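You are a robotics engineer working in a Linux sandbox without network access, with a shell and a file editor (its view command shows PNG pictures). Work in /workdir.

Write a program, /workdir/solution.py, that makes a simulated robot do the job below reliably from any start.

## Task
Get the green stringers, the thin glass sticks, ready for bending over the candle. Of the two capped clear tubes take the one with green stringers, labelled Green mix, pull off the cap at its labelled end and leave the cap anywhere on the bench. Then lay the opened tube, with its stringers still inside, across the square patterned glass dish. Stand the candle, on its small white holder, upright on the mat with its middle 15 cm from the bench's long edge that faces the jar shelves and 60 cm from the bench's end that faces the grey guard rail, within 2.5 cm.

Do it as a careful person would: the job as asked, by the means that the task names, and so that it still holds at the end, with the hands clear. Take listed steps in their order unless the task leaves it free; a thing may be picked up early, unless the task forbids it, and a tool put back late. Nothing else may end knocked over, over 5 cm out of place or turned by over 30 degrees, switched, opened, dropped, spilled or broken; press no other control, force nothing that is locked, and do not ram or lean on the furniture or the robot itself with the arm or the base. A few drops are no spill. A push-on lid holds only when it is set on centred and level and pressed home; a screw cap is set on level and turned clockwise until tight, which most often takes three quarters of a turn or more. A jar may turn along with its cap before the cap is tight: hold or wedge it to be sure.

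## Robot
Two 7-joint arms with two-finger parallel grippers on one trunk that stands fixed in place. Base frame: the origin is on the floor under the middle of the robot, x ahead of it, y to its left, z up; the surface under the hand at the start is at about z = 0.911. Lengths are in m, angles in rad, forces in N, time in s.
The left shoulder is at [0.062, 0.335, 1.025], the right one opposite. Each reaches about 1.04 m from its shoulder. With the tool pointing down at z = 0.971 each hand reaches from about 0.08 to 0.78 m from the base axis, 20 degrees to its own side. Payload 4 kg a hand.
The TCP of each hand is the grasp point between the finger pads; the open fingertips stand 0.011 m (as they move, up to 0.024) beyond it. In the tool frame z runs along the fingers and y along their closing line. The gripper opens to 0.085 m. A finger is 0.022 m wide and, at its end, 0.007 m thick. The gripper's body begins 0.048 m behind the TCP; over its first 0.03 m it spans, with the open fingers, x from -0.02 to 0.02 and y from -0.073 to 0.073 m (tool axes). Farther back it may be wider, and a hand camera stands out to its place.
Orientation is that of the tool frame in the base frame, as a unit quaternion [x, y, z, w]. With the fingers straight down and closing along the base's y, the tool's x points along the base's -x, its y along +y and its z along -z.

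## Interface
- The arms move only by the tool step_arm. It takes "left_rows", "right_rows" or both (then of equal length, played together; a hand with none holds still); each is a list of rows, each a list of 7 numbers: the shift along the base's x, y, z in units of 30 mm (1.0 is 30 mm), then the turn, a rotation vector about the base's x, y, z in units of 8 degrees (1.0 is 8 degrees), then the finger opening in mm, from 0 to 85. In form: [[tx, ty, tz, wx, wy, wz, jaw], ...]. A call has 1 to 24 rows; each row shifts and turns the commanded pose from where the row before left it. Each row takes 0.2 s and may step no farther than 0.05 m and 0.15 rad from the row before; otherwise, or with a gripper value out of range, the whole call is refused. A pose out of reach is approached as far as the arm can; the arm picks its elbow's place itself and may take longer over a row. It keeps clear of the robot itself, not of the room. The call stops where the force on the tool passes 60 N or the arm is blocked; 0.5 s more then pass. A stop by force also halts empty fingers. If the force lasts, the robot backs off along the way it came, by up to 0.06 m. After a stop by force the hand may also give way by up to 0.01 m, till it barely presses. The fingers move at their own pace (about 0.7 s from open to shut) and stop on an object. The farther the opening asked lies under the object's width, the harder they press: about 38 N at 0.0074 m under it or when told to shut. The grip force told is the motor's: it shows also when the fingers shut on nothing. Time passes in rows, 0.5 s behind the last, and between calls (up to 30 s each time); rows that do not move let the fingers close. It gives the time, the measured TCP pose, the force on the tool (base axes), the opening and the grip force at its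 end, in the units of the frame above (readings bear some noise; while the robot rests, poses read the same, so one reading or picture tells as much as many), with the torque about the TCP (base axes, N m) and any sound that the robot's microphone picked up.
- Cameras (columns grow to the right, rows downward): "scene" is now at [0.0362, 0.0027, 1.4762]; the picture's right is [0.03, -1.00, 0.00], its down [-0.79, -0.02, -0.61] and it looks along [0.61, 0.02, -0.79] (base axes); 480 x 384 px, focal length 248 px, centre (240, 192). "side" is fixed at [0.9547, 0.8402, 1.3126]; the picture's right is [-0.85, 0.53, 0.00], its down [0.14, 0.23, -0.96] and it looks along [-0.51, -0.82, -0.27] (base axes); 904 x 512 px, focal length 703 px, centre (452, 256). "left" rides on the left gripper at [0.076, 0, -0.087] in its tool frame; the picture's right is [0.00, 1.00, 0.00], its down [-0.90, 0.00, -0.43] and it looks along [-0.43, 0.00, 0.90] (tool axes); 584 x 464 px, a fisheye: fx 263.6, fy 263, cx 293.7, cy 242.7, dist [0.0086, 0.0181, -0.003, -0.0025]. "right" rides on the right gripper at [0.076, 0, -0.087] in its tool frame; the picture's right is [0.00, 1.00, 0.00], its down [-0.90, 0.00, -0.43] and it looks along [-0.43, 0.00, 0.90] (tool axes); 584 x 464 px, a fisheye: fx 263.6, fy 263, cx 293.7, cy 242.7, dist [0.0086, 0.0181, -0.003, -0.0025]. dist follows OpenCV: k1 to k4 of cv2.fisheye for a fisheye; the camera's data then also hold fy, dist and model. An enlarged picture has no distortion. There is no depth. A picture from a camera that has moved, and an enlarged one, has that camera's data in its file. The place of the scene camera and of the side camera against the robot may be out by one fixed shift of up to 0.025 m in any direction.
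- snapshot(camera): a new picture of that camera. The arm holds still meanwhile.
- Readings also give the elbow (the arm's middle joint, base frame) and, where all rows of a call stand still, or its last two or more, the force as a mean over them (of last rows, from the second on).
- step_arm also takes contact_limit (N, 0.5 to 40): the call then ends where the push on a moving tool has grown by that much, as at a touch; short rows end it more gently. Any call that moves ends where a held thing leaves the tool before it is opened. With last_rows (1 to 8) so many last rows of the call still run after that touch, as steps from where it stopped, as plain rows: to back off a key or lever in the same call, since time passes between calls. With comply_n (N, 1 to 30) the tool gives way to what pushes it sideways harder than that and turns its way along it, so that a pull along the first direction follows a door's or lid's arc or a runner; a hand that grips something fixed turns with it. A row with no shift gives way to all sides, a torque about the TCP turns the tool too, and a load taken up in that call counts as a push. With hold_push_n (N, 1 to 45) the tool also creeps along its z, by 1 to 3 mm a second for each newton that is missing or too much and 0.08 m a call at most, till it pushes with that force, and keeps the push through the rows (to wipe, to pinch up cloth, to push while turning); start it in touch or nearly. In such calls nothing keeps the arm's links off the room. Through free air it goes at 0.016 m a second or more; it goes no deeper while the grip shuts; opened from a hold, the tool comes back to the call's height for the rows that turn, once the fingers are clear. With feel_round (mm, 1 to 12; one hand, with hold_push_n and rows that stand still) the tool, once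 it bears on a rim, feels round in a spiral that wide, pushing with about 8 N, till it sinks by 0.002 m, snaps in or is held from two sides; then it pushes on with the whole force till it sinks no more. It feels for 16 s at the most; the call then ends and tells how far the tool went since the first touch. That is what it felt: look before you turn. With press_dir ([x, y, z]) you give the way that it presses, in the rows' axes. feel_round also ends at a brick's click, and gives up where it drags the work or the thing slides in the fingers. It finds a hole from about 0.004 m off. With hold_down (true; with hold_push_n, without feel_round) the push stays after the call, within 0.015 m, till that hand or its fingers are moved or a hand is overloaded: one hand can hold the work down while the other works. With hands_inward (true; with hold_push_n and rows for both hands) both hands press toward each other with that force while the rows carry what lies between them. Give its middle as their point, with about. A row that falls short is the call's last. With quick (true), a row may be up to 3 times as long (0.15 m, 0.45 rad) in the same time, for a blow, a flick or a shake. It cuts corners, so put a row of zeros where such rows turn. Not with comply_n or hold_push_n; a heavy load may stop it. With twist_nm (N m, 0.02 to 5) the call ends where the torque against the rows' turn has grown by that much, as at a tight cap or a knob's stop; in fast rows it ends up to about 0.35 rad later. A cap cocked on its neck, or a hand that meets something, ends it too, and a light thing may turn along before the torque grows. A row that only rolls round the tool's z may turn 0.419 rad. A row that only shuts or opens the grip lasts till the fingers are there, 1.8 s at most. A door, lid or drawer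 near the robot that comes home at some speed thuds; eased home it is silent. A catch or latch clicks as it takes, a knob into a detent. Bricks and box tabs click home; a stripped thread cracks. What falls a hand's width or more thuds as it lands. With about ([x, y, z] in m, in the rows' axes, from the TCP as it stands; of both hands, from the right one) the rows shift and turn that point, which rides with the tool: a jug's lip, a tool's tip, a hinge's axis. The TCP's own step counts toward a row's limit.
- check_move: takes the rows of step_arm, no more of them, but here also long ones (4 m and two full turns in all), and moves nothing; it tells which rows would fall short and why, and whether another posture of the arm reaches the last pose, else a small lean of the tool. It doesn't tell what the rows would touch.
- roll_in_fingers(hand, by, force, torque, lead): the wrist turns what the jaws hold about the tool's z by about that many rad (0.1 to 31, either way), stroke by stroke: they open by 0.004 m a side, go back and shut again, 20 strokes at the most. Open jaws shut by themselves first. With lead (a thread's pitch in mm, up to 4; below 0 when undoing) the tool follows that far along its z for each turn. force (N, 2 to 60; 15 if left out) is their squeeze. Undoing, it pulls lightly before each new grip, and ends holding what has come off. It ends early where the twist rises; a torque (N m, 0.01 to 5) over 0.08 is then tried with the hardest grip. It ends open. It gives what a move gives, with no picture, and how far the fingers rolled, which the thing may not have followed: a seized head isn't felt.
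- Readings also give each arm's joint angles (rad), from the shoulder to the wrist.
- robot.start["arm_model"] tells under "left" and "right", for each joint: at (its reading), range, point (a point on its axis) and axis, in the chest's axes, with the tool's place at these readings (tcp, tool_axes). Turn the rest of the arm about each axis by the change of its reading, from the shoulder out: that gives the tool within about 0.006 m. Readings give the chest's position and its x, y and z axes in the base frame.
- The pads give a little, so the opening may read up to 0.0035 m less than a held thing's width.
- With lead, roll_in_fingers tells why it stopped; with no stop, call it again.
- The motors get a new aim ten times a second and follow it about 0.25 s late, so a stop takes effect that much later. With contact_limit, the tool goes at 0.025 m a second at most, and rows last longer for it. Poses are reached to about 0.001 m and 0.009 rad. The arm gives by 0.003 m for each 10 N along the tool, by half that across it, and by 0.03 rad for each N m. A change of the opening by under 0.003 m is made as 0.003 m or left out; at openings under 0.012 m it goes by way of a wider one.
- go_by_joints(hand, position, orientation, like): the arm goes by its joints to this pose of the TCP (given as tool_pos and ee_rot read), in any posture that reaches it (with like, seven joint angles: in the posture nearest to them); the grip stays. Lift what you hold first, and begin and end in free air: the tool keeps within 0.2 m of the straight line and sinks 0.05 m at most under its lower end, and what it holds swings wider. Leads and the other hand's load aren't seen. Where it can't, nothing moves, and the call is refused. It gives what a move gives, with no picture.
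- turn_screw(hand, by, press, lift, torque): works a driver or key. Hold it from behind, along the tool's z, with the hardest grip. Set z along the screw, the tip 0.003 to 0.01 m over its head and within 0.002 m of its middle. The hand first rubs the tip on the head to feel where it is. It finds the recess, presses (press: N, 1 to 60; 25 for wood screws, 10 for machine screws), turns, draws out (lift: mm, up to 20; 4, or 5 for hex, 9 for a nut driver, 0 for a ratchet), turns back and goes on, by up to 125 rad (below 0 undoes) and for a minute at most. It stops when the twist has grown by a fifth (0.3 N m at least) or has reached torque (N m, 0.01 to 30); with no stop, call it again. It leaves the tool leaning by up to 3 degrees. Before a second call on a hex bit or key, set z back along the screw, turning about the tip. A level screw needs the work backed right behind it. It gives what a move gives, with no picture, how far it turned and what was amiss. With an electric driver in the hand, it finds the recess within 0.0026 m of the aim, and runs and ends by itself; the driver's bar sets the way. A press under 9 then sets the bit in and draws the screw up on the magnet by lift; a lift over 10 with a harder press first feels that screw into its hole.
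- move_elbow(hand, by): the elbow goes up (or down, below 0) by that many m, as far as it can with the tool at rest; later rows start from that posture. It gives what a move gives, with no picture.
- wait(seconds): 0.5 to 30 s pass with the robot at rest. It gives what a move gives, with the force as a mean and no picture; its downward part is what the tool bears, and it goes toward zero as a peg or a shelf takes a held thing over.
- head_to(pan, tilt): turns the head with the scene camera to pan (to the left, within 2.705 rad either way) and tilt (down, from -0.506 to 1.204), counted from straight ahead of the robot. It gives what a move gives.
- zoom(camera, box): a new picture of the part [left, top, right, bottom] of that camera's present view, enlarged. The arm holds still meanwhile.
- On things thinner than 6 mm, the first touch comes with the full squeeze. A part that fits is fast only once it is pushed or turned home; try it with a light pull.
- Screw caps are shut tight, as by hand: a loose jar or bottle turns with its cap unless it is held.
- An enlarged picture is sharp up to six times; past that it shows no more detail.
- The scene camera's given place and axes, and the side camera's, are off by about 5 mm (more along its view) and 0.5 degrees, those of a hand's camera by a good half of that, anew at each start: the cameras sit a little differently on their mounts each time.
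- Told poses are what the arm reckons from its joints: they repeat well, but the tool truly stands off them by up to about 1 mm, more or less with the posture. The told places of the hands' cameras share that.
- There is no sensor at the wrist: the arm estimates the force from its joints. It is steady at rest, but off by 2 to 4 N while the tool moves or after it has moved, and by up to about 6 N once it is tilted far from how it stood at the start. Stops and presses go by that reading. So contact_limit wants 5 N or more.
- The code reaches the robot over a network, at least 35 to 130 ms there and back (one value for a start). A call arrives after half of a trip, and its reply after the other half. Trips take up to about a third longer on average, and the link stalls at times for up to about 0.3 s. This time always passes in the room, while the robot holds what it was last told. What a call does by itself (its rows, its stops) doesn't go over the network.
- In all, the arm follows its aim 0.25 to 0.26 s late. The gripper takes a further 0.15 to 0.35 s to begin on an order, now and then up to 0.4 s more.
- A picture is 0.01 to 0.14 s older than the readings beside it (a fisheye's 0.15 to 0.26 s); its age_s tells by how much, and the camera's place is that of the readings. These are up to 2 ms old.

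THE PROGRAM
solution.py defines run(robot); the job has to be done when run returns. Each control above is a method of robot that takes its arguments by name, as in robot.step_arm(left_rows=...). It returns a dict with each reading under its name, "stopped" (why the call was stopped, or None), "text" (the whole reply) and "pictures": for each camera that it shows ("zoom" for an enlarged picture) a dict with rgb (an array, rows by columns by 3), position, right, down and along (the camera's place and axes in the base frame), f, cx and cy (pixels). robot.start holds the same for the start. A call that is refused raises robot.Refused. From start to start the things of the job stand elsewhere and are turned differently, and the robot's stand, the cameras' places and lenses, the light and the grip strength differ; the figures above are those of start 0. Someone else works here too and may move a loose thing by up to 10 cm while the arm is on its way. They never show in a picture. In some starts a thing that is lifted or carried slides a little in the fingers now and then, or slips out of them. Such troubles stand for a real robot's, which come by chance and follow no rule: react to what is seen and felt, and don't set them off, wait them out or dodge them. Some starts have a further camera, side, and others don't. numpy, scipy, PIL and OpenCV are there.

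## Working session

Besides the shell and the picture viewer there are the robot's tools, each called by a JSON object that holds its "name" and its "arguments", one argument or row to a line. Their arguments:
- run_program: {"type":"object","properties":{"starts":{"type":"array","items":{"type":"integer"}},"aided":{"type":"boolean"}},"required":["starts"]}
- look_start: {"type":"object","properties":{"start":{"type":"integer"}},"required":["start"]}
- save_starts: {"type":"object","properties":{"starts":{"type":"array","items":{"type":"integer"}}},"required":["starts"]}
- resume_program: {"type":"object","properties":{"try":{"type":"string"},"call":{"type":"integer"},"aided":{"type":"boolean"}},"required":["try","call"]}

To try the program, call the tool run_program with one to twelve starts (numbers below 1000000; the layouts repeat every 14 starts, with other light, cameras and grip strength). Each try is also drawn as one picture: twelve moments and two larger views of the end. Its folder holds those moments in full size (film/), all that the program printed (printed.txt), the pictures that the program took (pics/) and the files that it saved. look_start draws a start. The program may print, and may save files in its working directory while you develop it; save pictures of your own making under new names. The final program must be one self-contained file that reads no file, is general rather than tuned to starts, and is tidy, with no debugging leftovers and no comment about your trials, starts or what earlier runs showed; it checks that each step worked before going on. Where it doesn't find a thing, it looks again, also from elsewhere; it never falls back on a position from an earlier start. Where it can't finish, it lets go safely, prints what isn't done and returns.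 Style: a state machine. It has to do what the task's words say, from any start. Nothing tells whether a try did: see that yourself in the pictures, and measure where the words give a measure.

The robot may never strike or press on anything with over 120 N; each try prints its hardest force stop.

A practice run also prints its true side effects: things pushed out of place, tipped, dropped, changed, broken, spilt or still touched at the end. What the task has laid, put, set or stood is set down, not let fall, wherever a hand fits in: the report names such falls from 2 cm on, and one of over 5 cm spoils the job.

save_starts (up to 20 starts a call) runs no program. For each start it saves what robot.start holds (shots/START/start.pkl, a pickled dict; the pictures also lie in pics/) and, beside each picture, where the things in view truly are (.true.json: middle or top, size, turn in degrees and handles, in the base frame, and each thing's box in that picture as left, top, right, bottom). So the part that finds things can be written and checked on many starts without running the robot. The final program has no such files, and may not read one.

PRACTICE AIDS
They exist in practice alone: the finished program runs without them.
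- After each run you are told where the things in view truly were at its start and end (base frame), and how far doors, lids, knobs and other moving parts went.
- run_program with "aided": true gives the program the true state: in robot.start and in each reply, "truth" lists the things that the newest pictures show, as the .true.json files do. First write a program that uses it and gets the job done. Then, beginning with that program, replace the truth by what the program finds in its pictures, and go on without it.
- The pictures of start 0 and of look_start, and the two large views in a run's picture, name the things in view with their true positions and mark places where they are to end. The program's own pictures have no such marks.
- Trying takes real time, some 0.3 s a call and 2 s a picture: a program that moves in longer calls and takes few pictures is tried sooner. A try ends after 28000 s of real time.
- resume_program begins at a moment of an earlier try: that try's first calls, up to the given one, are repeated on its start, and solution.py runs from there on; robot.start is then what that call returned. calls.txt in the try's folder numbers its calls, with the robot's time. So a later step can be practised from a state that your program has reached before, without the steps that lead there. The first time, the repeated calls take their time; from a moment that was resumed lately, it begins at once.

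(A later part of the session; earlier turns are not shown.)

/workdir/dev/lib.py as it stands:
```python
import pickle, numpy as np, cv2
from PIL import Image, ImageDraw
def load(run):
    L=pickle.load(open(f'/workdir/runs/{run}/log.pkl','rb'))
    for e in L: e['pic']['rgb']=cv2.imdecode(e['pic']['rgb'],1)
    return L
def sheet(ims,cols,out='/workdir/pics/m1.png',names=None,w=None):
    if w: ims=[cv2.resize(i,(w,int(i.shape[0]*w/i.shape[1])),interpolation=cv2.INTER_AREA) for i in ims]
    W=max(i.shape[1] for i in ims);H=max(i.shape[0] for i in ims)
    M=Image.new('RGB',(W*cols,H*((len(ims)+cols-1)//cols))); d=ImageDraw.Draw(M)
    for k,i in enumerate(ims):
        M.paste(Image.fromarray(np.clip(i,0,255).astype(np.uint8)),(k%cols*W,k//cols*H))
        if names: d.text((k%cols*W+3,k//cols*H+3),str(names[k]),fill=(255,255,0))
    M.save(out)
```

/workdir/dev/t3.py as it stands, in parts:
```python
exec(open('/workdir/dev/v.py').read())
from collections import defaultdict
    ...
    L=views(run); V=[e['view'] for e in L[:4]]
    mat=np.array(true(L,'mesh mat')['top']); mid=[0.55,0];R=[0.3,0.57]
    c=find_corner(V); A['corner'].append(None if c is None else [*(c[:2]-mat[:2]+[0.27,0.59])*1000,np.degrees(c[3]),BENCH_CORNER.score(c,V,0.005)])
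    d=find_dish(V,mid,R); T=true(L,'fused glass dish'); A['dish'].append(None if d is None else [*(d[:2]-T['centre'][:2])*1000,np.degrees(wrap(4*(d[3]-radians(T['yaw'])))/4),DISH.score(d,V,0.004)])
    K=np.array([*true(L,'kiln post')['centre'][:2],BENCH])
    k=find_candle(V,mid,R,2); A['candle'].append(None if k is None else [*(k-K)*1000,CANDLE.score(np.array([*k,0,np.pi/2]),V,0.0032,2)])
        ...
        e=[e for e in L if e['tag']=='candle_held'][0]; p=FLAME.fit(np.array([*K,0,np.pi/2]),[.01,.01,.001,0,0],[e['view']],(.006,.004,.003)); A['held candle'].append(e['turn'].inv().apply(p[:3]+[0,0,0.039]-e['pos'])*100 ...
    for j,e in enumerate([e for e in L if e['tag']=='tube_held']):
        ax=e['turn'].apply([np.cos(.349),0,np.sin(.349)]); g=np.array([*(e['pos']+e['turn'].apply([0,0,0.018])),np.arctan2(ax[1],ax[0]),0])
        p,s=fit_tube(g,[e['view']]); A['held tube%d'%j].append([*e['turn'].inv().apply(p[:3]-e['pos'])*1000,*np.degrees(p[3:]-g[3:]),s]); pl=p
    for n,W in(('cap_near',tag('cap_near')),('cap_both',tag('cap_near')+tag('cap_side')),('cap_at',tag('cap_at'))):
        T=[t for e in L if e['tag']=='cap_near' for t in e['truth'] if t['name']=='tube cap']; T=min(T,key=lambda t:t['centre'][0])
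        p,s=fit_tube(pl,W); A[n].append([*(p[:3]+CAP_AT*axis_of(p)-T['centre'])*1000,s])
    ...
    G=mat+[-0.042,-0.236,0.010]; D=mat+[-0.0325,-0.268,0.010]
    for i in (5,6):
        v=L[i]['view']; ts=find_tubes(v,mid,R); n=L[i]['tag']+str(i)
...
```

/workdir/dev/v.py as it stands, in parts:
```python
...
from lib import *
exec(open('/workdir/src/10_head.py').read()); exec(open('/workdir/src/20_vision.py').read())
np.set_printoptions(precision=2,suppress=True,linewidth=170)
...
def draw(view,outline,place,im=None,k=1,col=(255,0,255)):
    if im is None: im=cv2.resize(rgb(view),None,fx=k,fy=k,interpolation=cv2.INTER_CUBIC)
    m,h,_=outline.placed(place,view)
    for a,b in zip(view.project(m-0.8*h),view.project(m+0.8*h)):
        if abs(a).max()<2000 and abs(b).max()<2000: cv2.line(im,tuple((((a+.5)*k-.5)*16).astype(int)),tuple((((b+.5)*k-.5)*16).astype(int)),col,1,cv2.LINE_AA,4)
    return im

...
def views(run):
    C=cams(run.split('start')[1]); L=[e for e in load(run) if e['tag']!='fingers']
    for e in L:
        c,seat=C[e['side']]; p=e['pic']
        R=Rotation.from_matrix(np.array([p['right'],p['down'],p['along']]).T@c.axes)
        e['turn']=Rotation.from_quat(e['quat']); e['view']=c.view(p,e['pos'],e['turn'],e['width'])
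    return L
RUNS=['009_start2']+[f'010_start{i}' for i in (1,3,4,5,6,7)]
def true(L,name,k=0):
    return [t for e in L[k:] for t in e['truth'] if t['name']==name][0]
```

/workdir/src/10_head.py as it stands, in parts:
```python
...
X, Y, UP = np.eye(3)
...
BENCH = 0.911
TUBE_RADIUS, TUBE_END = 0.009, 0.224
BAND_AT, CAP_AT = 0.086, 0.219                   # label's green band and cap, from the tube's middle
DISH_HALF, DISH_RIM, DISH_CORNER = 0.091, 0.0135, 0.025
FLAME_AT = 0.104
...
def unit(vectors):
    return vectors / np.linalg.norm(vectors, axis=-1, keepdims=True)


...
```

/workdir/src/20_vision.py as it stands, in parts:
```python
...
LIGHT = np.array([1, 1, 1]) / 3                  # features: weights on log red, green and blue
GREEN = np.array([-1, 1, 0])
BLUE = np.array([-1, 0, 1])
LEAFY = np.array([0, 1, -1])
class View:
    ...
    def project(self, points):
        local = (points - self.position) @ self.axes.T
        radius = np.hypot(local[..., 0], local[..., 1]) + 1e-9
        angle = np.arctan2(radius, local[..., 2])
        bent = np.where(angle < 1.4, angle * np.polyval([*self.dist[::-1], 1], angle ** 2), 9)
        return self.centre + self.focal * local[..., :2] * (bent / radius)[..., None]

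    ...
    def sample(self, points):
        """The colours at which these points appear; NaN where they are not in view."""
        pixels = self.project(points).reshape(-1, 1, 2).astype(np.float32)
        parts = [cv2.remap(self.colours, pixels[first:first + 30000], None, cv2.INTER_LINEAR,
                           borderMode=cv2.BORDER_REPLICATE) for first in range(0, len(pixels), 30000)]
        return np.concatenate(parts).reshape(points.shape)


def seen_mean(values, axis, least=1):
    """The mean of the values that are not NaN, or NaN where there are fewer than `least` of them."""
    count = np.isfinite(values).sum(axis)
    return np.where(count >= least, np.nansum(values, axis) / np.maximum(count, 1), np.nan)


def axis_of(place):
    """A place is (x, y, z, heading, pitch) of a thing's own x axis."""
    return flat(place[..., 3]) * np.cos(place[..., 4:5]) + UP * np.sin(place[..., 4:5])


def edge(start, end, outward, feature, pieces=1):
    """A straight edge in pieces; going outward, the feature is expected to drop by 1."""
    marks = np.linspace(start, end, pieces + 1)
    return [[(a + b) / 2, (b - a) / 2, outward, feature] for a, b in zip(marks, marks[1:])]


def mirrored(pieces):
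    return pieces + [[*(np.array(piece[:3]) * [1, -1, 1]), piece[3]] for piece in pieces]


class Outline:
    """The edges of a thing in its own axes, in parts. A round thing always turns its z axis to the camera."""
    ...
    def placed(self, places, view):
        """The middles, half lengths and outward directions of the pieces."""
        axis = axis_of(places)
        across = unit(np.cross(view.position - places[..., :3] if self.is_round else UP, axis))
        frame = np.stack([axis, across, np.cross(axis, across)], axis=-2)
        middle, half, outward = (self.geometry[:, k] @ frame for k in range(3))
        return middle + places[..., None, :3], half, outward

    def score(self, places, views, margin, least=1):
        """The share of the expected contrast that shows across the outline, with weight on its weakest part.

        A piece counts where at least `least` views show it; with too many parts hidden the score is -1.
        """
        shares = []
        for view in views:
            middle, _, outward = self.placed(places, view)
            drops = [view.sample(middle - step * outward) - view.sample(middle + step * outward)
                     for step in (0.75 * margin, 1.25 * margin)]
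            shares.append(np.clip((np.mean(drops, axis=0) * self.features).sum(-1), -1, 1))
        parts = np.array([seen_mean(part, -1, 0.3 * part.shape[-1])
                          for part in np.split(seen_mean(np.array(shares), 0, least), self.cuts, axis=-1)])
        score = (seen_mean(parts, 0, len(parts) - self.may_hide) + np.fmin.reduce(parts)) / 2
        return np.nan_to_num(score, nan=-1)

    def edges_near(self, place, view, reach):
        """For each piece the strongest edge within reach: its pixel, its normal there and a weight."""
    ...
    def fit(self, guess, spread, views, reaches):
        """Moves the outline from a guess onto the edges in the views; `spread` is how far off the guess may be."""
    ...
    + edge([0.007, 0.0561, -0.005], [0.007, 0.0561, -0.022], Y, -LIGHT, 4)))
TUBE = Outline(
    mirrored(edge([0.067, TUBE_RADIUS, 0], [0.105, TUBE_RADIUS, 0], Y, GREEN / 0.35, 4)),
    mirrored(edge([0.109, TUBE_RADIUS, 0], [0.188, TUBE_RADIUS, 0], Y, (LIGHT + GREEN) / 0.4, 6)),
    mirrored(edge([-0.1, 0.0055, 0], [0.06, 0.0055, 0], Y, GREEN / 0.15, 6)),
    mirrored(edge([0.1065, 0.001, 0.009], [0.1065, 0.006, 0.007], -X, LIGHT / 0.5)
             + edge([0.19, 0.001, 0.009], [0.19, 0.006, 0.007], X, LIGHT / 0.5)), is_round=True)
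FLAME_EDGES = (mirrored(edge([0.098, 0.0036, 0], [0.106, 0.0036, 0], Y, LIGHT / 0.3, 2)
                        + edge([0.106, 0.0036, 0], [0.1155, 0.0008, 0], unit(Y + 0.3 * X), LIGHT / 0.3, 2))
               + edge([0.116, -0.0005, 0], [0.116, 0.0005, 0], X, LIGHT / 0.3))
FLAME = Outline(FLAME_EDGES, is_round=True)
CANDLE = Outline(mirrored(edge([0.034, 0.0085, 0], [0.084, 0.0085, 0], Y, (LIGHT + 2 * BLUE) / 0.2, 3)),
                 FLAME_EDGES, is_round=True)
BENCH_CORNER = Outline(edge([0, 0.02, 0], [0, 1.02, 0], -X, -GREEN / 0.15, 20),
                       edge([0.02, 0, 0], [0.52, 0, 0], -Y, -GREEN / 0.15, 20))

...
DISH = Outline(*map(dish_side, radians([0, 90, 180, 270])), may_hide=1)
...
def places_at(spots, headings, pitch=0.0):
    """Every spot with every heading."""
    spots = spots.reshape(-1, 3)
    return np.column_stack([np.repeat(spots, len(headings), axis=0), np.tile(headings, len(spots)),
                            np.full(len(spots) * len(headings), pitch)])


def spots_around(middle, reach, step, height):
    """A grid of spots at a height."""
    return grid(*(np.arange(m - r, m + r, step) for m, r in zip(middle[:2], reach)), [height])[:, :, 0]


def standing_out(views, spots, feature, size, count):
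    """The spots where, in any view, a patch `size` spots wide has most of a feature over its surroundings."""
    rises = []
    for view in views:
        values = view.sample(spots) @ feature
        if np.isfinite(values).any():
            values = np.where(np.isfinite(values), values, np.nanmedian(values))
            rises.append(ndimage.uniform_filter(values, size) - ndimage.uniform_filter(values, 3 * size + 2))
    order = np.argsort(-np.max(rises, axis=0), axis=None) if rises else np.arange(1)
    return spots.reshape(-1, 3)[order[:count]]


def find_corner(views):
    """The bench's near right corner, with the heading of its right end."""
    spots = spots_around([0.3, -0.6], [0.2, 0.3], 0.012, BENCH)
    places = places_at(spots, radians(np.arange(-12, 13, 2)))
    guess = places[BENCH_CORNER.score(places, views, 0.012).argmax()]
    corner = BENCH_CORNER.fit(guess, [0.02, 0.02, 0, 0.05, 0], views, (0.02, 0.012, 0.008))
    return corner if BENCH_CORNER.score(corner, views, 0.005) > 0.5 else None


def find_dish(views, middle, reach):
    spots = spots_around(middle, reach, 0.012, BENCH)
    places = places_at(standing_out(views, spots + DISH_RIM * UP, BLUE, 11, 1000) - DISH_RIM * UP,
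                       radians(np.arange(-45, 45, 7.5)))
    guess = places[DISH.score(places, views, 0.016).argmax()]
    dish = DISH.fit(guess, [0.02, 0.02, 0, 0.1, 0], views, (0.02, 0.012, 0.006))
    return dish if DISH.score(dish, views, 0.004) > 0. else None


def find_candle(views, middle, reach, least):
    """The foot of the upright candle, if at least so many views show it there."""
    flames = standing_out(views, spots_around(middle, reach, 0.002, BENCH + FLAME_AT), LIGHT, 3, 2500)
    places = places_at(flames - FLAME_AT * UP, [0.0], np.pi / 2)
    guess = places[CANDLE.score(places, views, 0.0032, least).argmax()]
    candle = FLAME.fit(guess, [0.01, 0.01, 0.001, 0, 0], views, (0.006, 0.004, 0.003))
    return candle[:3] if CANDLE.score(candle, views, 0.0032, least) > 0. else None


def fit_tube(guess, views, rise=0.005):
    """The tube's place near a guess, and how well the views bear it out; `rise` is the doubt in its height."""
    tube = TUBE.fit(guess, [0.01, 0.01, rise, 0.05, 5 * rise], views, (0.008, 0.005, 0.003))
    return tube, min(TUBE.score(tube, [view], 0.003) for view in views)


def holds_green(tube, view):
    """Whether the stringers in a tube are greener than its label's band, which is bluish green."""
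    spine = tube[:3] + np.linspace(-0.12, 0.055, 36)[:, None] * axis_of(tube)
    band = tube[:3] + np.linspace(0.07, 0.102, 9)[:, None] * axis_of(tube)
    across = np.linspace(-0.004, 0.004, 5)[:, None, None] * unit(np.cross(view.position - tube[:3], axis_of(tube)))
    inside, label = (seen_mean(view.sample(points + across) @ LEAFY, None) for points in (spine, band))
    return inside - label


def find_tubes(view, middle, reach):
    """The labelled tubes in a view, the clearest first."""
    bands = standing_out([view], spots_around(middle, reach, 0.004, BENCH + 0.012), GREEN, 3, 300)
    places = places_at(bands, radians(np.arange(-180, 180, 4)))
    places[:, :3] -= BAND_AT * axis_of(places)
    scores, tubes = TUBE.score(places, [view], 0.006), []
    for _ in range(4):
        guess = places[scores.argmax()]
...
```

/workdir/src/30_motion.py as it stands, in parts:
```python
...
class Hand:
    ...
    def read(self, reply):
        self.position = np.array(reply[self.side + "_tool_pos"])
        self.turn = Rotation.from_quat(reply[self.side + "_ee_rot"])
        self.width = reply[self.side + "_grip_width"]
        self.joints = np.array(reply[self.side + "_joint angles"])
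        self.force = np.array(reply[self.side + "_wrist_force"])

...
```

```bash
cd /workdir && python3 - <<'E'
s=open('src/20_vision.py').read()
a=s.index('FLAME_EDGES = '); b=s.index('BENCH_CORNER = ')
s=s[:a]+'''FLAME = Outline(
    *(edge([0.098, 0.0036 * side, 0], [0.106, 0.0036 * side, 0], side * Y, LIGHT / 0.4, 2) for side in (1, -1)),
    mirrored(edge([0.106, 0.0036, 0], [0.1155, 0.0008, 0], unit(Y + 0.3 * X), LIGHT / 0.3, 2))
    + edge([0.116, -0.0005, 0], [0.116, 0.0005, 0], X, LIGHT / 0.3), is_round=True)
'''+s[b:]
s=s.replace("CANDLE.score(places, views, 0.0032, least)","FLAME.score(places, views, 0.003, least)").replace("CANDLE.score(candle, views, 0.0032, least)","FLAME.score(candle, views, 0.0025, least)")
open('src/20_vision.py','w').write(s)
s=open('dev/t3.py').read().replace("CANDLE.","FLAME.").replace("0.0032","0.0025")
open('dev/t3.py','w').write(s)
exec(open('/workdir/dev/v.py').read())
ims=[]
R={}
for run in RUNS:
    L=views(run)
    for j,e in enumerate([e for e in L if e['tag']=='tube_held'][:3]):
        ax=e['turn'].apply([np.cos(.349),0,np.sin(.349)]); g=np.array([*(e['pos']+e['turn'].apply([0,0,0.018])),np.arctan2(ax[1],ax[0]),0]); v=e['view']
        px,n,w=TUBE.edges_near(g,v,0.004); m,h,o=TUBE.placed(g,v)
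        r=((px-v.project(m))*n).sum(1)/((v.project(m+o*1e-3)-v.project(m))*n).sum(1); r[w==0]=np.nan
        R.setdefault(j,[]).append(r)
        if run in RUNS[1:4]: ims.append(draw(v,TUBE,g,k=2)[:800,500:680])
import warnings; warnings.simplefilter('ignore')
for j in R: print(j,np.nanmedian(R[j],0).round(1))
sheet(ims,9)
E
```

```text
0 [-0.9 -0.9 -1.  -1.  -0.5 -0.3 -0.3 -0.3 -0.9 -0.9 -1.  -1.1 -1.2  nan  0.3  0.3  0.5  0.5  0.9  nan  nan  nan  nan  nan  nan -0.2  nan  nan  nan  nan  nan  2.8  0.2
  nan -0.1  nan]
1 [-0.9 -0.9 -1.  -1.  -0.5 -0.5 -0.4 -0.4 -0.8 -0.9 -1.  -1.1 -1.2  nan  0.1  0.   0.1  0.2  0.6  nan  nan  nan  nan  nan  nan -0.2  nan  nan  nan  nan  nan -0.1  0.2
  nan -0.1  nan]
2 [-0.9 -1.  -1.  -1.  -0.8 -0.8 -0.7 -0.6 -0.7 -0.7 -0.8 -0.9 -1.   nan -3.4 -3.5 -3.  -3.3 -3.3  nan  nan  nan  nan  nan  nan -0.4  nan  nan  nan  nan  nan -3.2  0.2
  nan  0.   nan]
```

View /workdir/pics/m1.png

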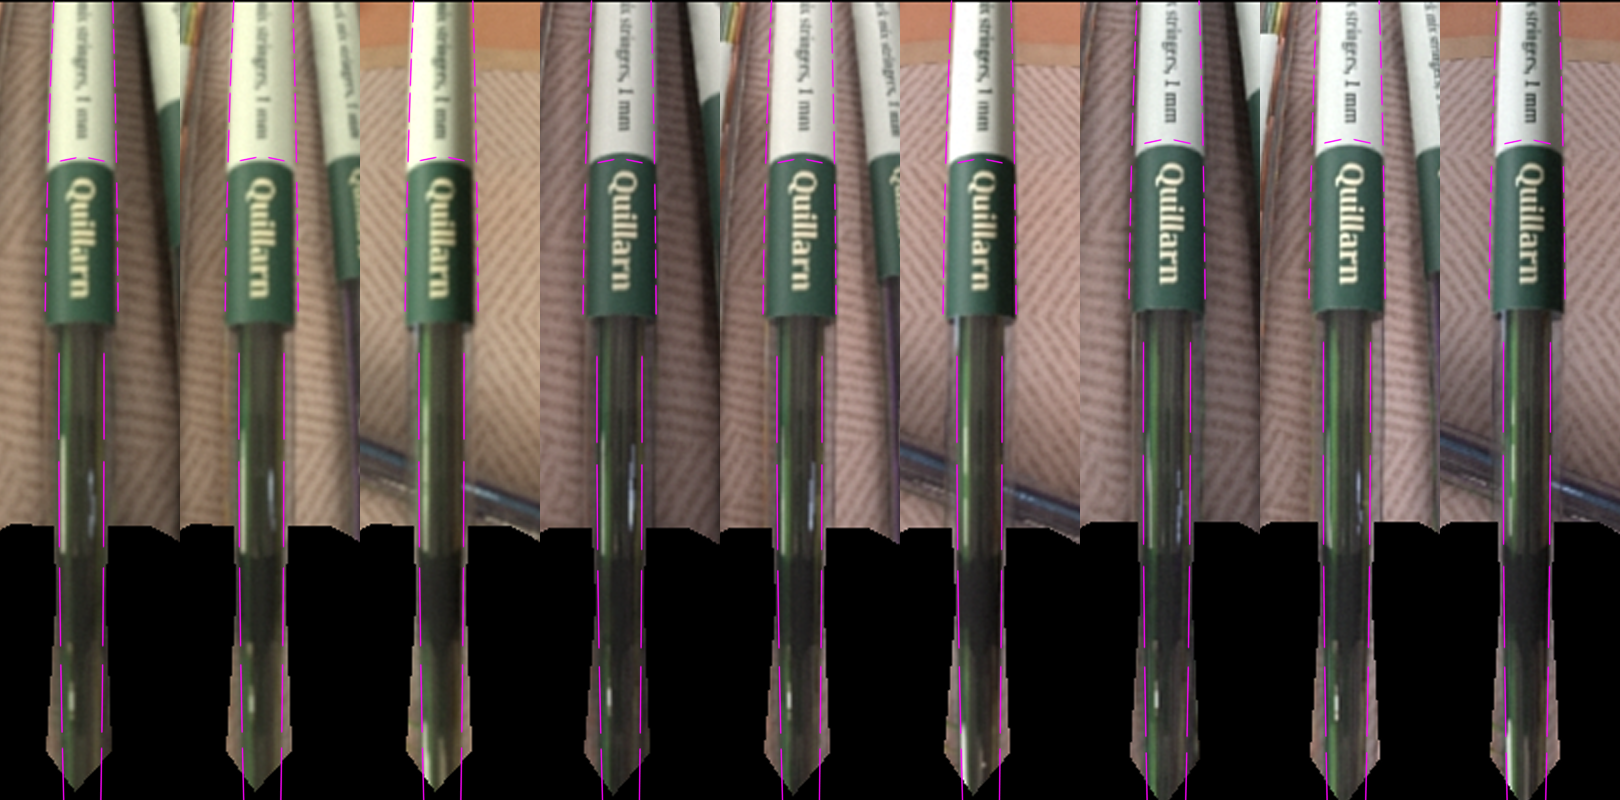

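```bash
cd /workdir && python3 - <<'E'
s=open('src/20_vision.py').read()
a=s.index('TUBE = Outline'); b=s.index('FLAME = ')
s=s[:a]+'''TUBE = Outline(
    mirrored(edge([0.067, TUBE_RADIUS, 0], [0.105, TUBE_RADIUS, 0], Y, GREEN / 0.35, 4)),
    mirrored(edge([0.109, TUBE_RADIUS, 0], [0.188, TUBE_RADIUS, 0], Y, (GREEN + 0.25 * LIGHT) / 0.2, 6)),
    mirrored(edge([-0.1, 0.0055, 0], [0.06, 0.0055, 0], Y, GREEN / 0.15, 6)),
    mirrored(edge([0.065, 0.001, 0.0083], [0.065, 0.006, 0.0063], -X, (GREEN + BLUE) / 0.4)
             + edge([0.1065, 0.001, 0.0083], [0.1065, 0.006, 0.0063], -X, LIGHT / 0.5)
             + edge([0.19, 0.001, 0.0083], [0.19, 0.006, 0.0063], X, LIGHT / 0.5)), is_round=True)
'''+s[b:]
open('src/20_vision.py','w').write(s)
s=open('src/10_head.py').read()
s=s.replace("TUBE_END = 0.009","TUBE_END = 0.0083")
open('src/10_head.py','w').write(s)
s=open('dev/t3.py').read().replace("for i in (5,6):","for i in (3,5,6):")
open('dev/t3.py','w').write(s)
E
python3 dev/t3.py
```

```text
corner             7 / 7 mean [-5.11  5.89  0.14  0.85] sd [0.99 1.63 0.18 0.05] min [-0.01  0.75] max 0.9
dish               7 / 7 mean [ 1.1  -0.    0.17  0.8 ] sd [1.18 1.02 0.34 0.09] min [-0.4  0.7] max 0.9
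candle             7 / 7 mean [ 16.04 -97.75  -0.3    0.83] sd [ 24.63 160.72   1.04   0.22] min [-2.8   0.46] max 1.0
dish_over          6 / 6 mean [ 1.04 -0.6   0.09  0.96] sd [0.81 0.54 0.44 0.04] min [-0.72  0.88] max 1.0
candle_far         6 / 6 mean [-0.17  4.31  0.06  1.  ] sd [0.88 1.57 0.02 0.01] min [0.03 0.98] max 1.0
candle_near        6 / 6 mean [-0.24  2.13  0.12  0.99] sd [1.31 2.47 0.13 0.02] min [-0.05  0.95] max 1.0
candle_both        6 / 6 mean [-0.17  3.37 -0.15  0.98] sd [1.14 0.55 0.59 0.03] min [-0.52  0.92] max 1.0
held candle        6 / 6 mean [ 0.82 -0.29 15.4 ] sd [1.15 0.36 2.19] min [-0.89 13.19] max 19.96
held tube0         7 / 7 mean [-0.46 -0.12 16.86 -0.26  0.85  0.85] sd [0.85 0.11 0.51 0.18 0.28 0.04] min [0.36 0.79] max 0.91
held tube1         7 / 7 mean [-0.49 -0.24 17.58 -0.28  0.89  0.91] sd [0.98 0.12 0.35 0.16 0.28 0.03] min [0.5  0.86] max 0.94
held tube2         7 / 7 mean [-0.12  0.12 18.63  0.07  0.5   0.73] sd [0.88 0.13 0.37 0.22 0.33 0.02] min [-0.15  0.7 ] max 0.77
held tube3         7 / 7 mean [-0.17  0.15 18.76  0.11  0.59  0.76] sd [0.9  0.1  0.45 0.2  0.34 0.03] min [-0.05  0.72] max 0.82
held tube4         7 / 7 mean [-0.15  0.19 18.84  0.16  0.6   0.77] sd [0.83 0.14 0.47 0.22 0.35 0.04] min [0.01 0.72] max 0.82
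cap_near           7 / 7 mean [  4.48  36.79 -36.67   0.4 ] sd [1.09 4.96 5.91 0.02] min [-41.55   0.38] max 0.42
cap_both           7 / 7 mean [ 1.39  4.23 -0.34  0.47] sd [0.86 1.73 1.65 0.02] min [-3.85  0.44] max 0.49
cap_at             7 / 7 mean [  3.23  20.74 -21.55   0.43] sd [ 1.08 12.43 16.54  0.05] min [-39.34   0.36] max 0.53
cap_from_left      7 / 7 mean [1.23 2.25 3.21 0.43] sd [1.1  0.64 1.64 0.05] min [-0.25  0.36] max 0.53
survey3green       7 / 7 mean [  0.34   0.73   2.02 -21.41   0.01   0.81   0.01] sd [1.28 1.21 0.14 0.26 0.02 0.05 0.01] min [ 0.7 -0. ] max 0.02
survey3dark        7 / 7 mean [  0.98   1.38   2.02 -20.34   0.01   0.68  -0.21] sd [1.22 1.1  0.16 0.19 0.03 0.02 0.01] min [ 0.64 -0.22] max -0.2
survey3false       0.37
tube_top5green     7 / 7 mean [ -0.29   0.45   3.01 -21.43   0.04   0.9    0.02] sd [0.84 1.15 0.71 0.21 0.08 0.04 0.01] min [0.82 0.01] max 0.03
tube_top5dark      7 / 7 mean [  0.23   1.36   3.14 -20.57   0.03   0.65  -0.2 ] sd [1.02 1.18 0.85 0.31 0.07 0.05 0.01] min [ 0.58 -0.21] max -0.19
tube_top5false     0.38
tube_low6green     7 / 7 mean [ -2.     0.08   5.46 -21.37   0.22   0.88   0.03] sd [0.47 0.54 1.66 0.22 0.03 0.04 0.  ] min [0.79 0.02] max 0.04
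tube_low6dark      7 / 7 mean [ -2.     2.3    6.65 -20.86   0.17   0.62  -0.2 ] sd [0.57 0.54 2.01 0.25 0.05 0.08 0.01] min [ 0.48 -0.21] max -0.19
tube_low6false     0.32
```

```bash
cd /workdir && python3 - <<'E'
exec(open('/workdir/dev/v.py').read())
import warnings; warnings.simplefilter('ignore')
ims=[];R={}
def res(g,v):
    px,n,w=TUBE.edges_near(g,v,0.004); m,h,o=TUBE.placed(g,v)
    r=((px-v.project(m))*n).sum(1)/((v.project(m+o*1e-3)-v.project(m))*n).sum(1); r[w==0]=np.nan; return r
for run in RUNS:
    L=views(run); mat=np.array(true(L,'mesh mat')['top']); G=np.array([*(mat+[-0.042,-0.236,0.010]),radians(-21.4),0])
    for e in L:
        if e['tag'] in('tube_top','tube_low'): R.setdefault(e['tag'],[]).append(res(G,e['view']))
    e=[e for e in L if e['tag']=='tube_held'][3]; c=e['pos']+e['turn'].apply([0,0,0.0185])
    T=min([t for e in L if e['tag']=='cap_near' for t in e['truth'] if t['name']=='tube cap'],key=lambda t:t['centre'][0]); d=unit(T['centre']-c)
    g=np.array([*(T['centre']-CAP_AT*d),np.arctan2(d[1],d[0]),np.arcsin(d[2])])
    for e in L:
        if e['tag'] in('cap_side','cap_near','cap_at'):
            v=e['view']; R.setdefault(e['tag'],[]).append(res(g,v)); u=v.project(g[:3]+0.14*d).astype(int)*3
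            if run in RUNS[1:4]: ims.append(draw(v,TUBE,g,k=3)[max(0,u[1]-260):u[1]+400,u[0]-90:u[0]+90])
    V=[e['view'] for e in L[:4]]; K=np.array([*true(L,'kiln post')['centre'][:2],BENCH,0,np.pi/2]); k=find_candle(V,[0.55,0],[0.3,0.57],2)
    print(run,(k-K[:3])*1000,[float(FLAME.score(np.array([*k,0,np.pi/2]),[v],0.0025).round(2)) for v in V],[float(FLAME.score(K,[v],0.0025).round(2)) for v in V])
for j in R:
    r=np.nanmedian(R[j],0); print(j,'band',((r[:4]+r[4:8])/2).round(1),'white',((r[8:14]+r[14:20])/2).round(1),'bundle',((r[20:26]+r[26:32])/2).round(1),'cross',((r[32:35]+r[35:])/2).round(1))
sheet(ims,9)
E
```

```text
009_start2 [-0.11  3.25  0.33] [1.0, -1.0, 1.0, 1.0] [0.78, -1.0, 0.67, 0.97]
010_start1 [  48.81 -350.54   -0.12] [-1.0, 0.89, -1.0, -0.03] [0.13, -1.0, 0.43, 0.78]
010_start3 [1.69 3.3  0.05] [1.0, -1.0, -1.0, 0.88] [0.69, -1.0, -1.0, 0.25]
010_start4 [-1.26  4.24 -2.8 ] [1.0, -1.0, 1.0, 0.94] [0.39, -1.0, 0.24, 1.0]
010_start5 [1.84 3.83 0.04] [1.0, -1.0, -1.0, 1.0] [0.56, -1.0, -1.0, 0.63]
010_start6 [0.83 4.88 0.4 ] [1.0, -1.0, -1.0, 0.87] [0.61, -1.0, -1.0, 0.28]
010_start7 [  60.47 -353.18    0.03] [-1.0, 0.3, -1.0, 0.69] [0.5, -1.0, -1.0, 0.58]
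tube_top band [0.1 0.1 0.1 0.2] white [0.8 0.9 0.6 0.6 0.8 0.8] bundle [0.6 0.5 0.7 0.3 0.7 0.5] cross [ 0.4 -0.1  0.8]
tube_low band [0.2 0.2 0.2 0.3] white [0.9 0.9 0.9 0.9 1.  1. ] bundle [ nan  0.4  0.3 -0.4  0.3 -0. ] cross [ 0.7 -0.3  3.2]
cap_side band [-0.4 -0.5 -0.4 -0.2] white [-0.5 -0.5 -0.5 -0.5 -0.5 -0.3] bundle [ 0.6  2.7 -0.3 -2.  -1.8 -1.1] cross [ 2.5  3.1 -3.3]
cap_near band [-0.  -0.1  0.1  0.3] white [-0.7 -0.3 -0.7 -0.4 -0.4  0.5] bundle [-1.5 -1.3 -1.2 -1.3 -1.7  0.5] cross [ 2.   3.2 -3.3]
cap_at band [0.6 0.5 0.3 0.6] white [-1.2 -1.1 -0.7 -0.4 -0.7  1. ] bundle [-0.6 -1.4 -0.8 -1.8 -0.2  0.3] cross [ 2.6  3.3 -3.2]
```

View /workdir/pics/m1.png

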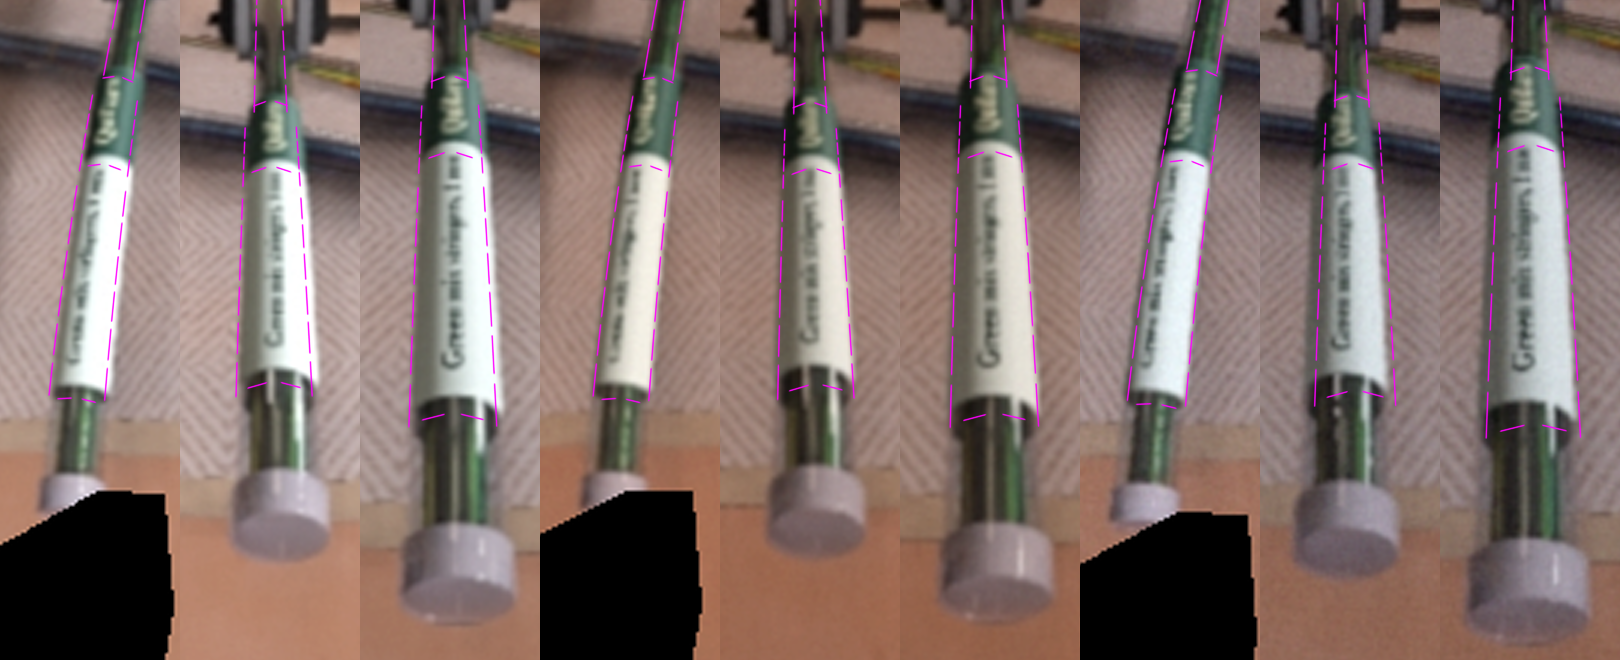

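```bash
cd /workdir && python3 - <<'E'
s=open('src/20_vision.py').read()
a=s.index('TUBE = Outline'); b=s.index('FLAME = ')
s=s[:a]+'''LABEL_EDGES = (
    mirrored(edge([0.067, TUBE_RADIUS, 0], [0.105, TUBE_RADIUS, 0], Y, GREEN / 0.35, 4)),
    mirrored(edge([0.109, TUBE_RADIUS, 0], [0.188, TUBE_RADIUS, 0], Y, (GREEN + 0.25 * LIGHT) / 0.2, 6)),
    mirrored(edge([0.0645, 0.001, 0.0083], [0.0645, 0.006, 0.0063], -X, (GREEN + BLUE) / 0.4)
             + edge([0.1065, 0.001, 0.0083], [0.1065, 0.006, 0.0063], -X, LIGHT / 0.5)
             + edge([0.19, 0.001, 0.0083], [0.19, 0.006, 0.0063], X, LIGHT / 0.5)))
CAP_EDGES = mirrored(edge([CAP_AT - 0.004, 0.01, 0], [CAP_AT + 0.005, 0.01, 0], Y, BLUE / 0.15, 2)
                     + edge([CAP_AT + 0.005, 0.001, -0.01], [CAP_AT + 0.005, 0.006, -0.008], -UP, BLUE / 0.15))
TUBE = Outline(*LABEL_EDGES, mirrored(edge([-0.1, 0.0058, 0], [0.06, 0.0058, 0], Y, GREEN / 0.15, 6)), is_round=True)
CAPPED_END = Outline(*LABEL_EDGES, CAP_EDGES, is_round=True, may_hide=1)
CAP = Outline(CAP_EDGES, is_round=True)
'''+s[b:]
a=s.index('def standing_out'); b=s.index('def find_corner')
s=s[:a]+'''def standing_out(view, spots, feature, size, count):
    """The spots where a patch about `size` spots wide has most of a feature over all its surroundings."""
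    values = view.sample(spots) @ feature
    seen = np.isfinite(values)
    values = ndimage.uniform_filter(np.where(seen, values, np.median(values[seen]) if seen.any() else 0), size)
    rise = ndimage.white_tophat(values, 4 * size)
    return spots.reshape(-1, 3)[np.argsort(-rise, axis=None)[:count]]


def peaks(points, scores, apart, count):
    """Indices of the best scores whose points lie some way apart."""
    scores = scores.copy()
    for _ in range(count):
        best = scores.argmax()
        if scores[best] < 0.2:
            return
        yield best
        scores[np.linalg.norm(points - points[best], axis=1) < apart] = -1


'''+s[b:]
a=s.index('def find_dish')
s=s[:a]+'''def find_dish(views, middle, reach):
    places = places_at(spots_around(middle, reach, 0.014, BENCH), radians(np.arange(-45, 45, 9)))
    guess = places[DISH.score(places, views, 0.016).argmax()]
    dish = DISH.fit(guess, [0.02, 0.02, 0, 0.1, 0], views, (0.02, 0.012, 0.006))
    return dish if DISH.score(dish, views, 0.004) > 0.55 else None


def upright(foot):
    return np.array([*foot, 0, np.pi / 2])


def flames_in(view, middle, reach):
    """Feet of standing candles that would explain something like a flame in this view."""
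    flames = standing_out(view, spots_around(middle, reach, 0.002, BENCH + FLAME_AT), LIGHT, 2, 4000)
    places = places_at(flames - FLAME_AT * UP, [0.0], np.pi / 2)
    scores = FLAME.score(places, [view], 0.003)
    return [places[k, :3] for k in peaks(flames, scores, 0.015, 6) if scores[k] > 0.6]


def find_candle(views, middle, reach):
    """The foot of the standing candle, on which at least two views from different places must agree."""
    sightings = [(foot, view) for view in views for foot in flames_in(view, middle, reach)]
    best, candle = 0, None
    for foot, _ in sightings:
        agreeing = {view: other for other, view in sightings if np.linalg.norm(other - foot) < 0.012}
        if len(agreeing) > 1:
            guess = upright(np.mean(list(agreeing.values()), axis=0))
            place = FLAME.fit(guess, [0.01, 0.01, 0.001, 0, 0], list(agreeing), (0.006, 0.004, 0.003))
            scores = [FLAME.score(place, [view], 0.003) for view in agreeing]
            if np.mean(scores) > 0.55 and sum(scores) > best:
                best, candle = sum(scores), place[:3]
    return candle


def fit_tube(outline, guess, views, rise):
    """The tube's place near a guess, and how well the views bear it out; `rise` is the doubt in its height."""
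    tube = outline.fit(guess, [0.01, 0.01, rise, 0.05, 5 * rise], views, (0.008, 0.005, 0.003))
    return tube, min(outline.score(tube, [view], 0.003) for view in views)


def holds_green(tube, view):
    """Green stringers are as green as the label's band; the dark ones are much bluer."""
    axis = axis_of(tube)
    across = np.linspace(-0.004, 0.004, 5)[:, None, None] * unit(np.cross(view.position - tube[:3], axis))
    stringers, band = (seen_mean(view.sample(tube[:3] + along[:, None] * axis + across) @ LEAFY, None)
                       for along in (np.linspace(-0.12, 0.055, 36), np.linspace(0.07, 0.102, 9)))
    return stringers - band > -0.09


def find_tubes(views, middle, reach):
    """The green tube and the other labelled tube, each from the view that shows it best, or None."""
    found = {True: (0.55, None), False: (0.5, None)}
    for view in views:
        bands = standing_out(view, spots_around(middle, reach, 0.004, BENCH + 0.012), GREEN, 4, 300)
        bands = places_at(bands, radians(np.arange(-180, 180, 4)))
        places = np.column_stack([bands[:, :3] - BAND_AT * axis_of(bands), bands[:, 3:]])
        for k in peaks(bands[:, :3], TUBE.score(places, [view], 0.006), 0.02, 5):
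            tube, score = fit_tube(TUBE, places[k], [view], 0.001)
            green = bool(holds_green(tube, view))
            if score > found[green][0]:
                found[green] = (score, tube)
    return found[True][1], found[False][1]
'''
s=s.replace('''    def score(self, places, views, margin, least=1):
        """The share of the expected contrast that shows across the outline, with weight on its weakest part.

        A piece counts where at least `least` views show it; with too many parts hidden the score is -1.
        """''','''    def score(self, places, views, margin):
        """The share of the expected contrast that shows across the outline, with weight on its weakest part.

        It is -1 where too many parts are out of view.
        """''').replace("seen_mean(np.array(shares), 0, least)","seen_mean(np.array(shares), 0)")
open('src/20_vision.py','w').write(s)
s=open('src/10_head.py').read()
s=s.replace("0.086, 0.219 ","0.086, 0.222 ").replace("0.0083, 0.224","0.0083, 0.227")
open('src/10_head.py','w').write(s)
E
cat > dev/t3.py <<'E'
exec(open('/workdir/dev/v.py').read())
from collections import defaultdict
A=defaultdict(list)
for run in RUNS:
    L=views(run); V=[e['view'] for e in L[:4]]; tag=lambda t:[e['view'] for e in L if e['tag']==t]
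    mat=np.array(true(L,'mesh mat')['top']); mid=[0.55,0];R=[0.3,0.57]; t=time.time()
    d=find_dish(V[::2],mid,R); T=true(L,'fused glass dish'); A['dish'].append(None if d is None else [*(d[:2]-T['centre'][:2])*1000,time.time()-t,DISH.score(d,V,0.004)])
    K=np.array([*true(L,'kiln post')['centre'][:2],BENCH]); t=time.time()
    k=find_candle(V,mid,R); A['candle'].append(None if k is None else [*(k-K)*1000,time.time()-t])
    if tag('dish_over'):
        W=tag('candle_far')+tag('candle_near')[:1]; k=find_candle(W,K,[.13,.13]); A['candle_both'].append(None if k is None else [*(k-K)*1000])
        A['n flames'].append([len(flames_in(v,mid,R)) for v in V+W])
    e=[e for e in L if e['tag']=='tube_held'][3]
    ax=e['turn'].apply([np.cos(.349),0,np.sin(.349)]); g=np.array([*(e['pos']+e['turn'].apply([0,0,0.018])),np.arctan2(ax[1],ax[0]),0]); pl,s=fit_tube(TUBE,g,[e['view']],0.005)
    T=[t for e in L if e['tag']=='cap_near' for t in e['truth'] if t['name']=='tube cap']; T=min(T,key=lambda t:t['centre'][0])
    for n,W in(('cap_side',tag('cap_side')),('cap_near',tag('cap_near')),('cap_both',tag('cap_near')+tag('cap_side'))):
        p,s=fit_tube(CAPPED_END,pl,W,0.004); A[n].append([*(p[:3]+CAP_AT*axis_of(p)-T['centre'])*1000,CAP.score(p,W,0.003),s])
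    A['cap off'].append([CAP.score(p,tag('cap_off'),0.003),CAPPED_END.score(p,tag('cap_off'),0.003)])
    A['cap_from_left'].append([*(pl[:3]+CAP_AT*axis_of(pl)-T['centre'])*1000,s])
    G=mat+[-0.042,-0.236,0.010]; D=mat+[-0.0325,-0.268,0.010]
    for i in (1,3,5,6):
        v=L[i]['view']; t=time.time(); ts=find_tubes([v],mid,R); n=L[i]['tag']+str(i)
        for nm,P,p in zip(('green','dark'),(G,D),ts): A[n+nm].append(None if p is None else [*(p[:3]-P)*1000,*np.degrees(p[3:]),time.time()-t,TUBE.score(p,[v],0.003)])
for k,v in A.items():
    g=np.array([x for x in v if x is not None])
    if len(g): print(f'{k:16}',len(g),'/',len(v),'mean',g.mean(0),'sd',g.std(0),'min',g.min(0)[-2:],'max',g.max(0)[-2:].round(2))
    else: print(k,'none')
E
python3 dev/t3.py
```

```text
dish             7 / 7 mean [1.11 0.04 0.74 0.8 ] sd [1.16 1.   0.05 0.09] min [0.68 0.7 ] max [0.85 0.9 ]
candle           5 / 7 mean [ 0.77  3.97 -0.57  0.24] sd [1.25 0.71 1.16 0.03] min [-2.84  0.19] max [0.33 0.27]
candle_both      6 / 6 mean [-0.17  3.44 -0.17] sd [1.13 0.56 0.63] min [ 2.68 -0.51] max [4.46 1.24]
n flames         6 / 6 mean [5.17 4.67 4.5  6.   5.5  5.83] sd [0.69 1.89 1.12 0.   0.5  0.37] min [5 5] max [6 6]
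cap_side         7 / 7 mean [ 1.38  1.15 -1.02  0.68  0.83] sd [0.82 1.58 2.77 0.69 0.03] min [-1.    0.78] max [1.   0.87]
cap_near         7 / 7 mean [ 0.42  3.16 -1.99  0.93  0.68] sd [1.12 2.22 2.14 0.17 0.04] min [0.51 0.63] max [1.   0.72]
cap_both         7 / 7 mean [ 0.58  2.03 -1.28  0.93  0.66] sd [1.05 1.66 1.63 0.17 0.05] min [0.52 0.59] max [1.   0.71]
cap off          7 / 7 mean [0.51 0.52] sd [0.19 0.1 ] min [0.1 0.3] max [0.69 0.61]
cap_from_left    7 / 7 mean [ 1.26 -1.28  1.81  0.66] sd [1.16 0.71 1.16 0.05] min [-0.07  0.59] max [3.53 0.71]
survey1green     4 / 7 mean [  0.22   0.74   2.02 -21.39   0.     0.52   0.85] sd [1.73 0.39 0.01 0.33 0.   0.03 0.02] min [0.5  0.83] max [0.56 0.88]
survey1dark      4 / 7 mean [  1.19   1.9    2.03 -20.82   0.     0.52   0.69] sd [1.48 0.65 0.01 0.23 0.   0.03 0.02] min [0.5  0.67] max [0.56 0.71]
survey3green     7 / 7 mean [  0.41   0.61   1.96 -21.37  -0.     0.5    0.82] sd [1.28 1.16 0.05 0.28 0.01 0.02 0.05] min [0.47 0.72] max [0.54 0.9 ]
survey3dark      7 / 7 mean [  1.13   1.63   1.99 -20.47  -0.     0.5    0.69] sd [1.24 1.08 0.05 0.19 0.01 0.02 0.02] min [0.47 0.66] max [0.54 0.74]
tube_top5green   7 / 7 mean [  0.09   0.17   2.21 -21.37   0.03   0.55   0.91] sd [0.97 1.16 0.24 0.21 0.06 0.04 0.03] min [0.5  0.83] max [0.6  0.94]
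tube_top5dark    7 / 7 mean [  0.8    1.39   2.34 -20.72   0.03   0.55   0.67] sd [1.09 1.25 0.3  0.31 0.06 0.04 0.05] min [0.5  0.61] max [0.6  0.74]
tube_low6green   7 / 7 mean [ -1.24  -0.39   3.78 -21.27   0.06   0.57   0.9 ] sd [0.45 0.53 1.36 0.23 0.01 0.02 0.03] min [0.54 0.83] max [0.59 0.93]
tube_low6dark    7 / 7 mean [ -1.01   2.02   5.07 -21.06   0.06   0.57   0.63] sd [0.7  0.53 2.8  0.23 0.03 0.02 0.06] min [0.54 0.56] max [0.59 0.72]
```

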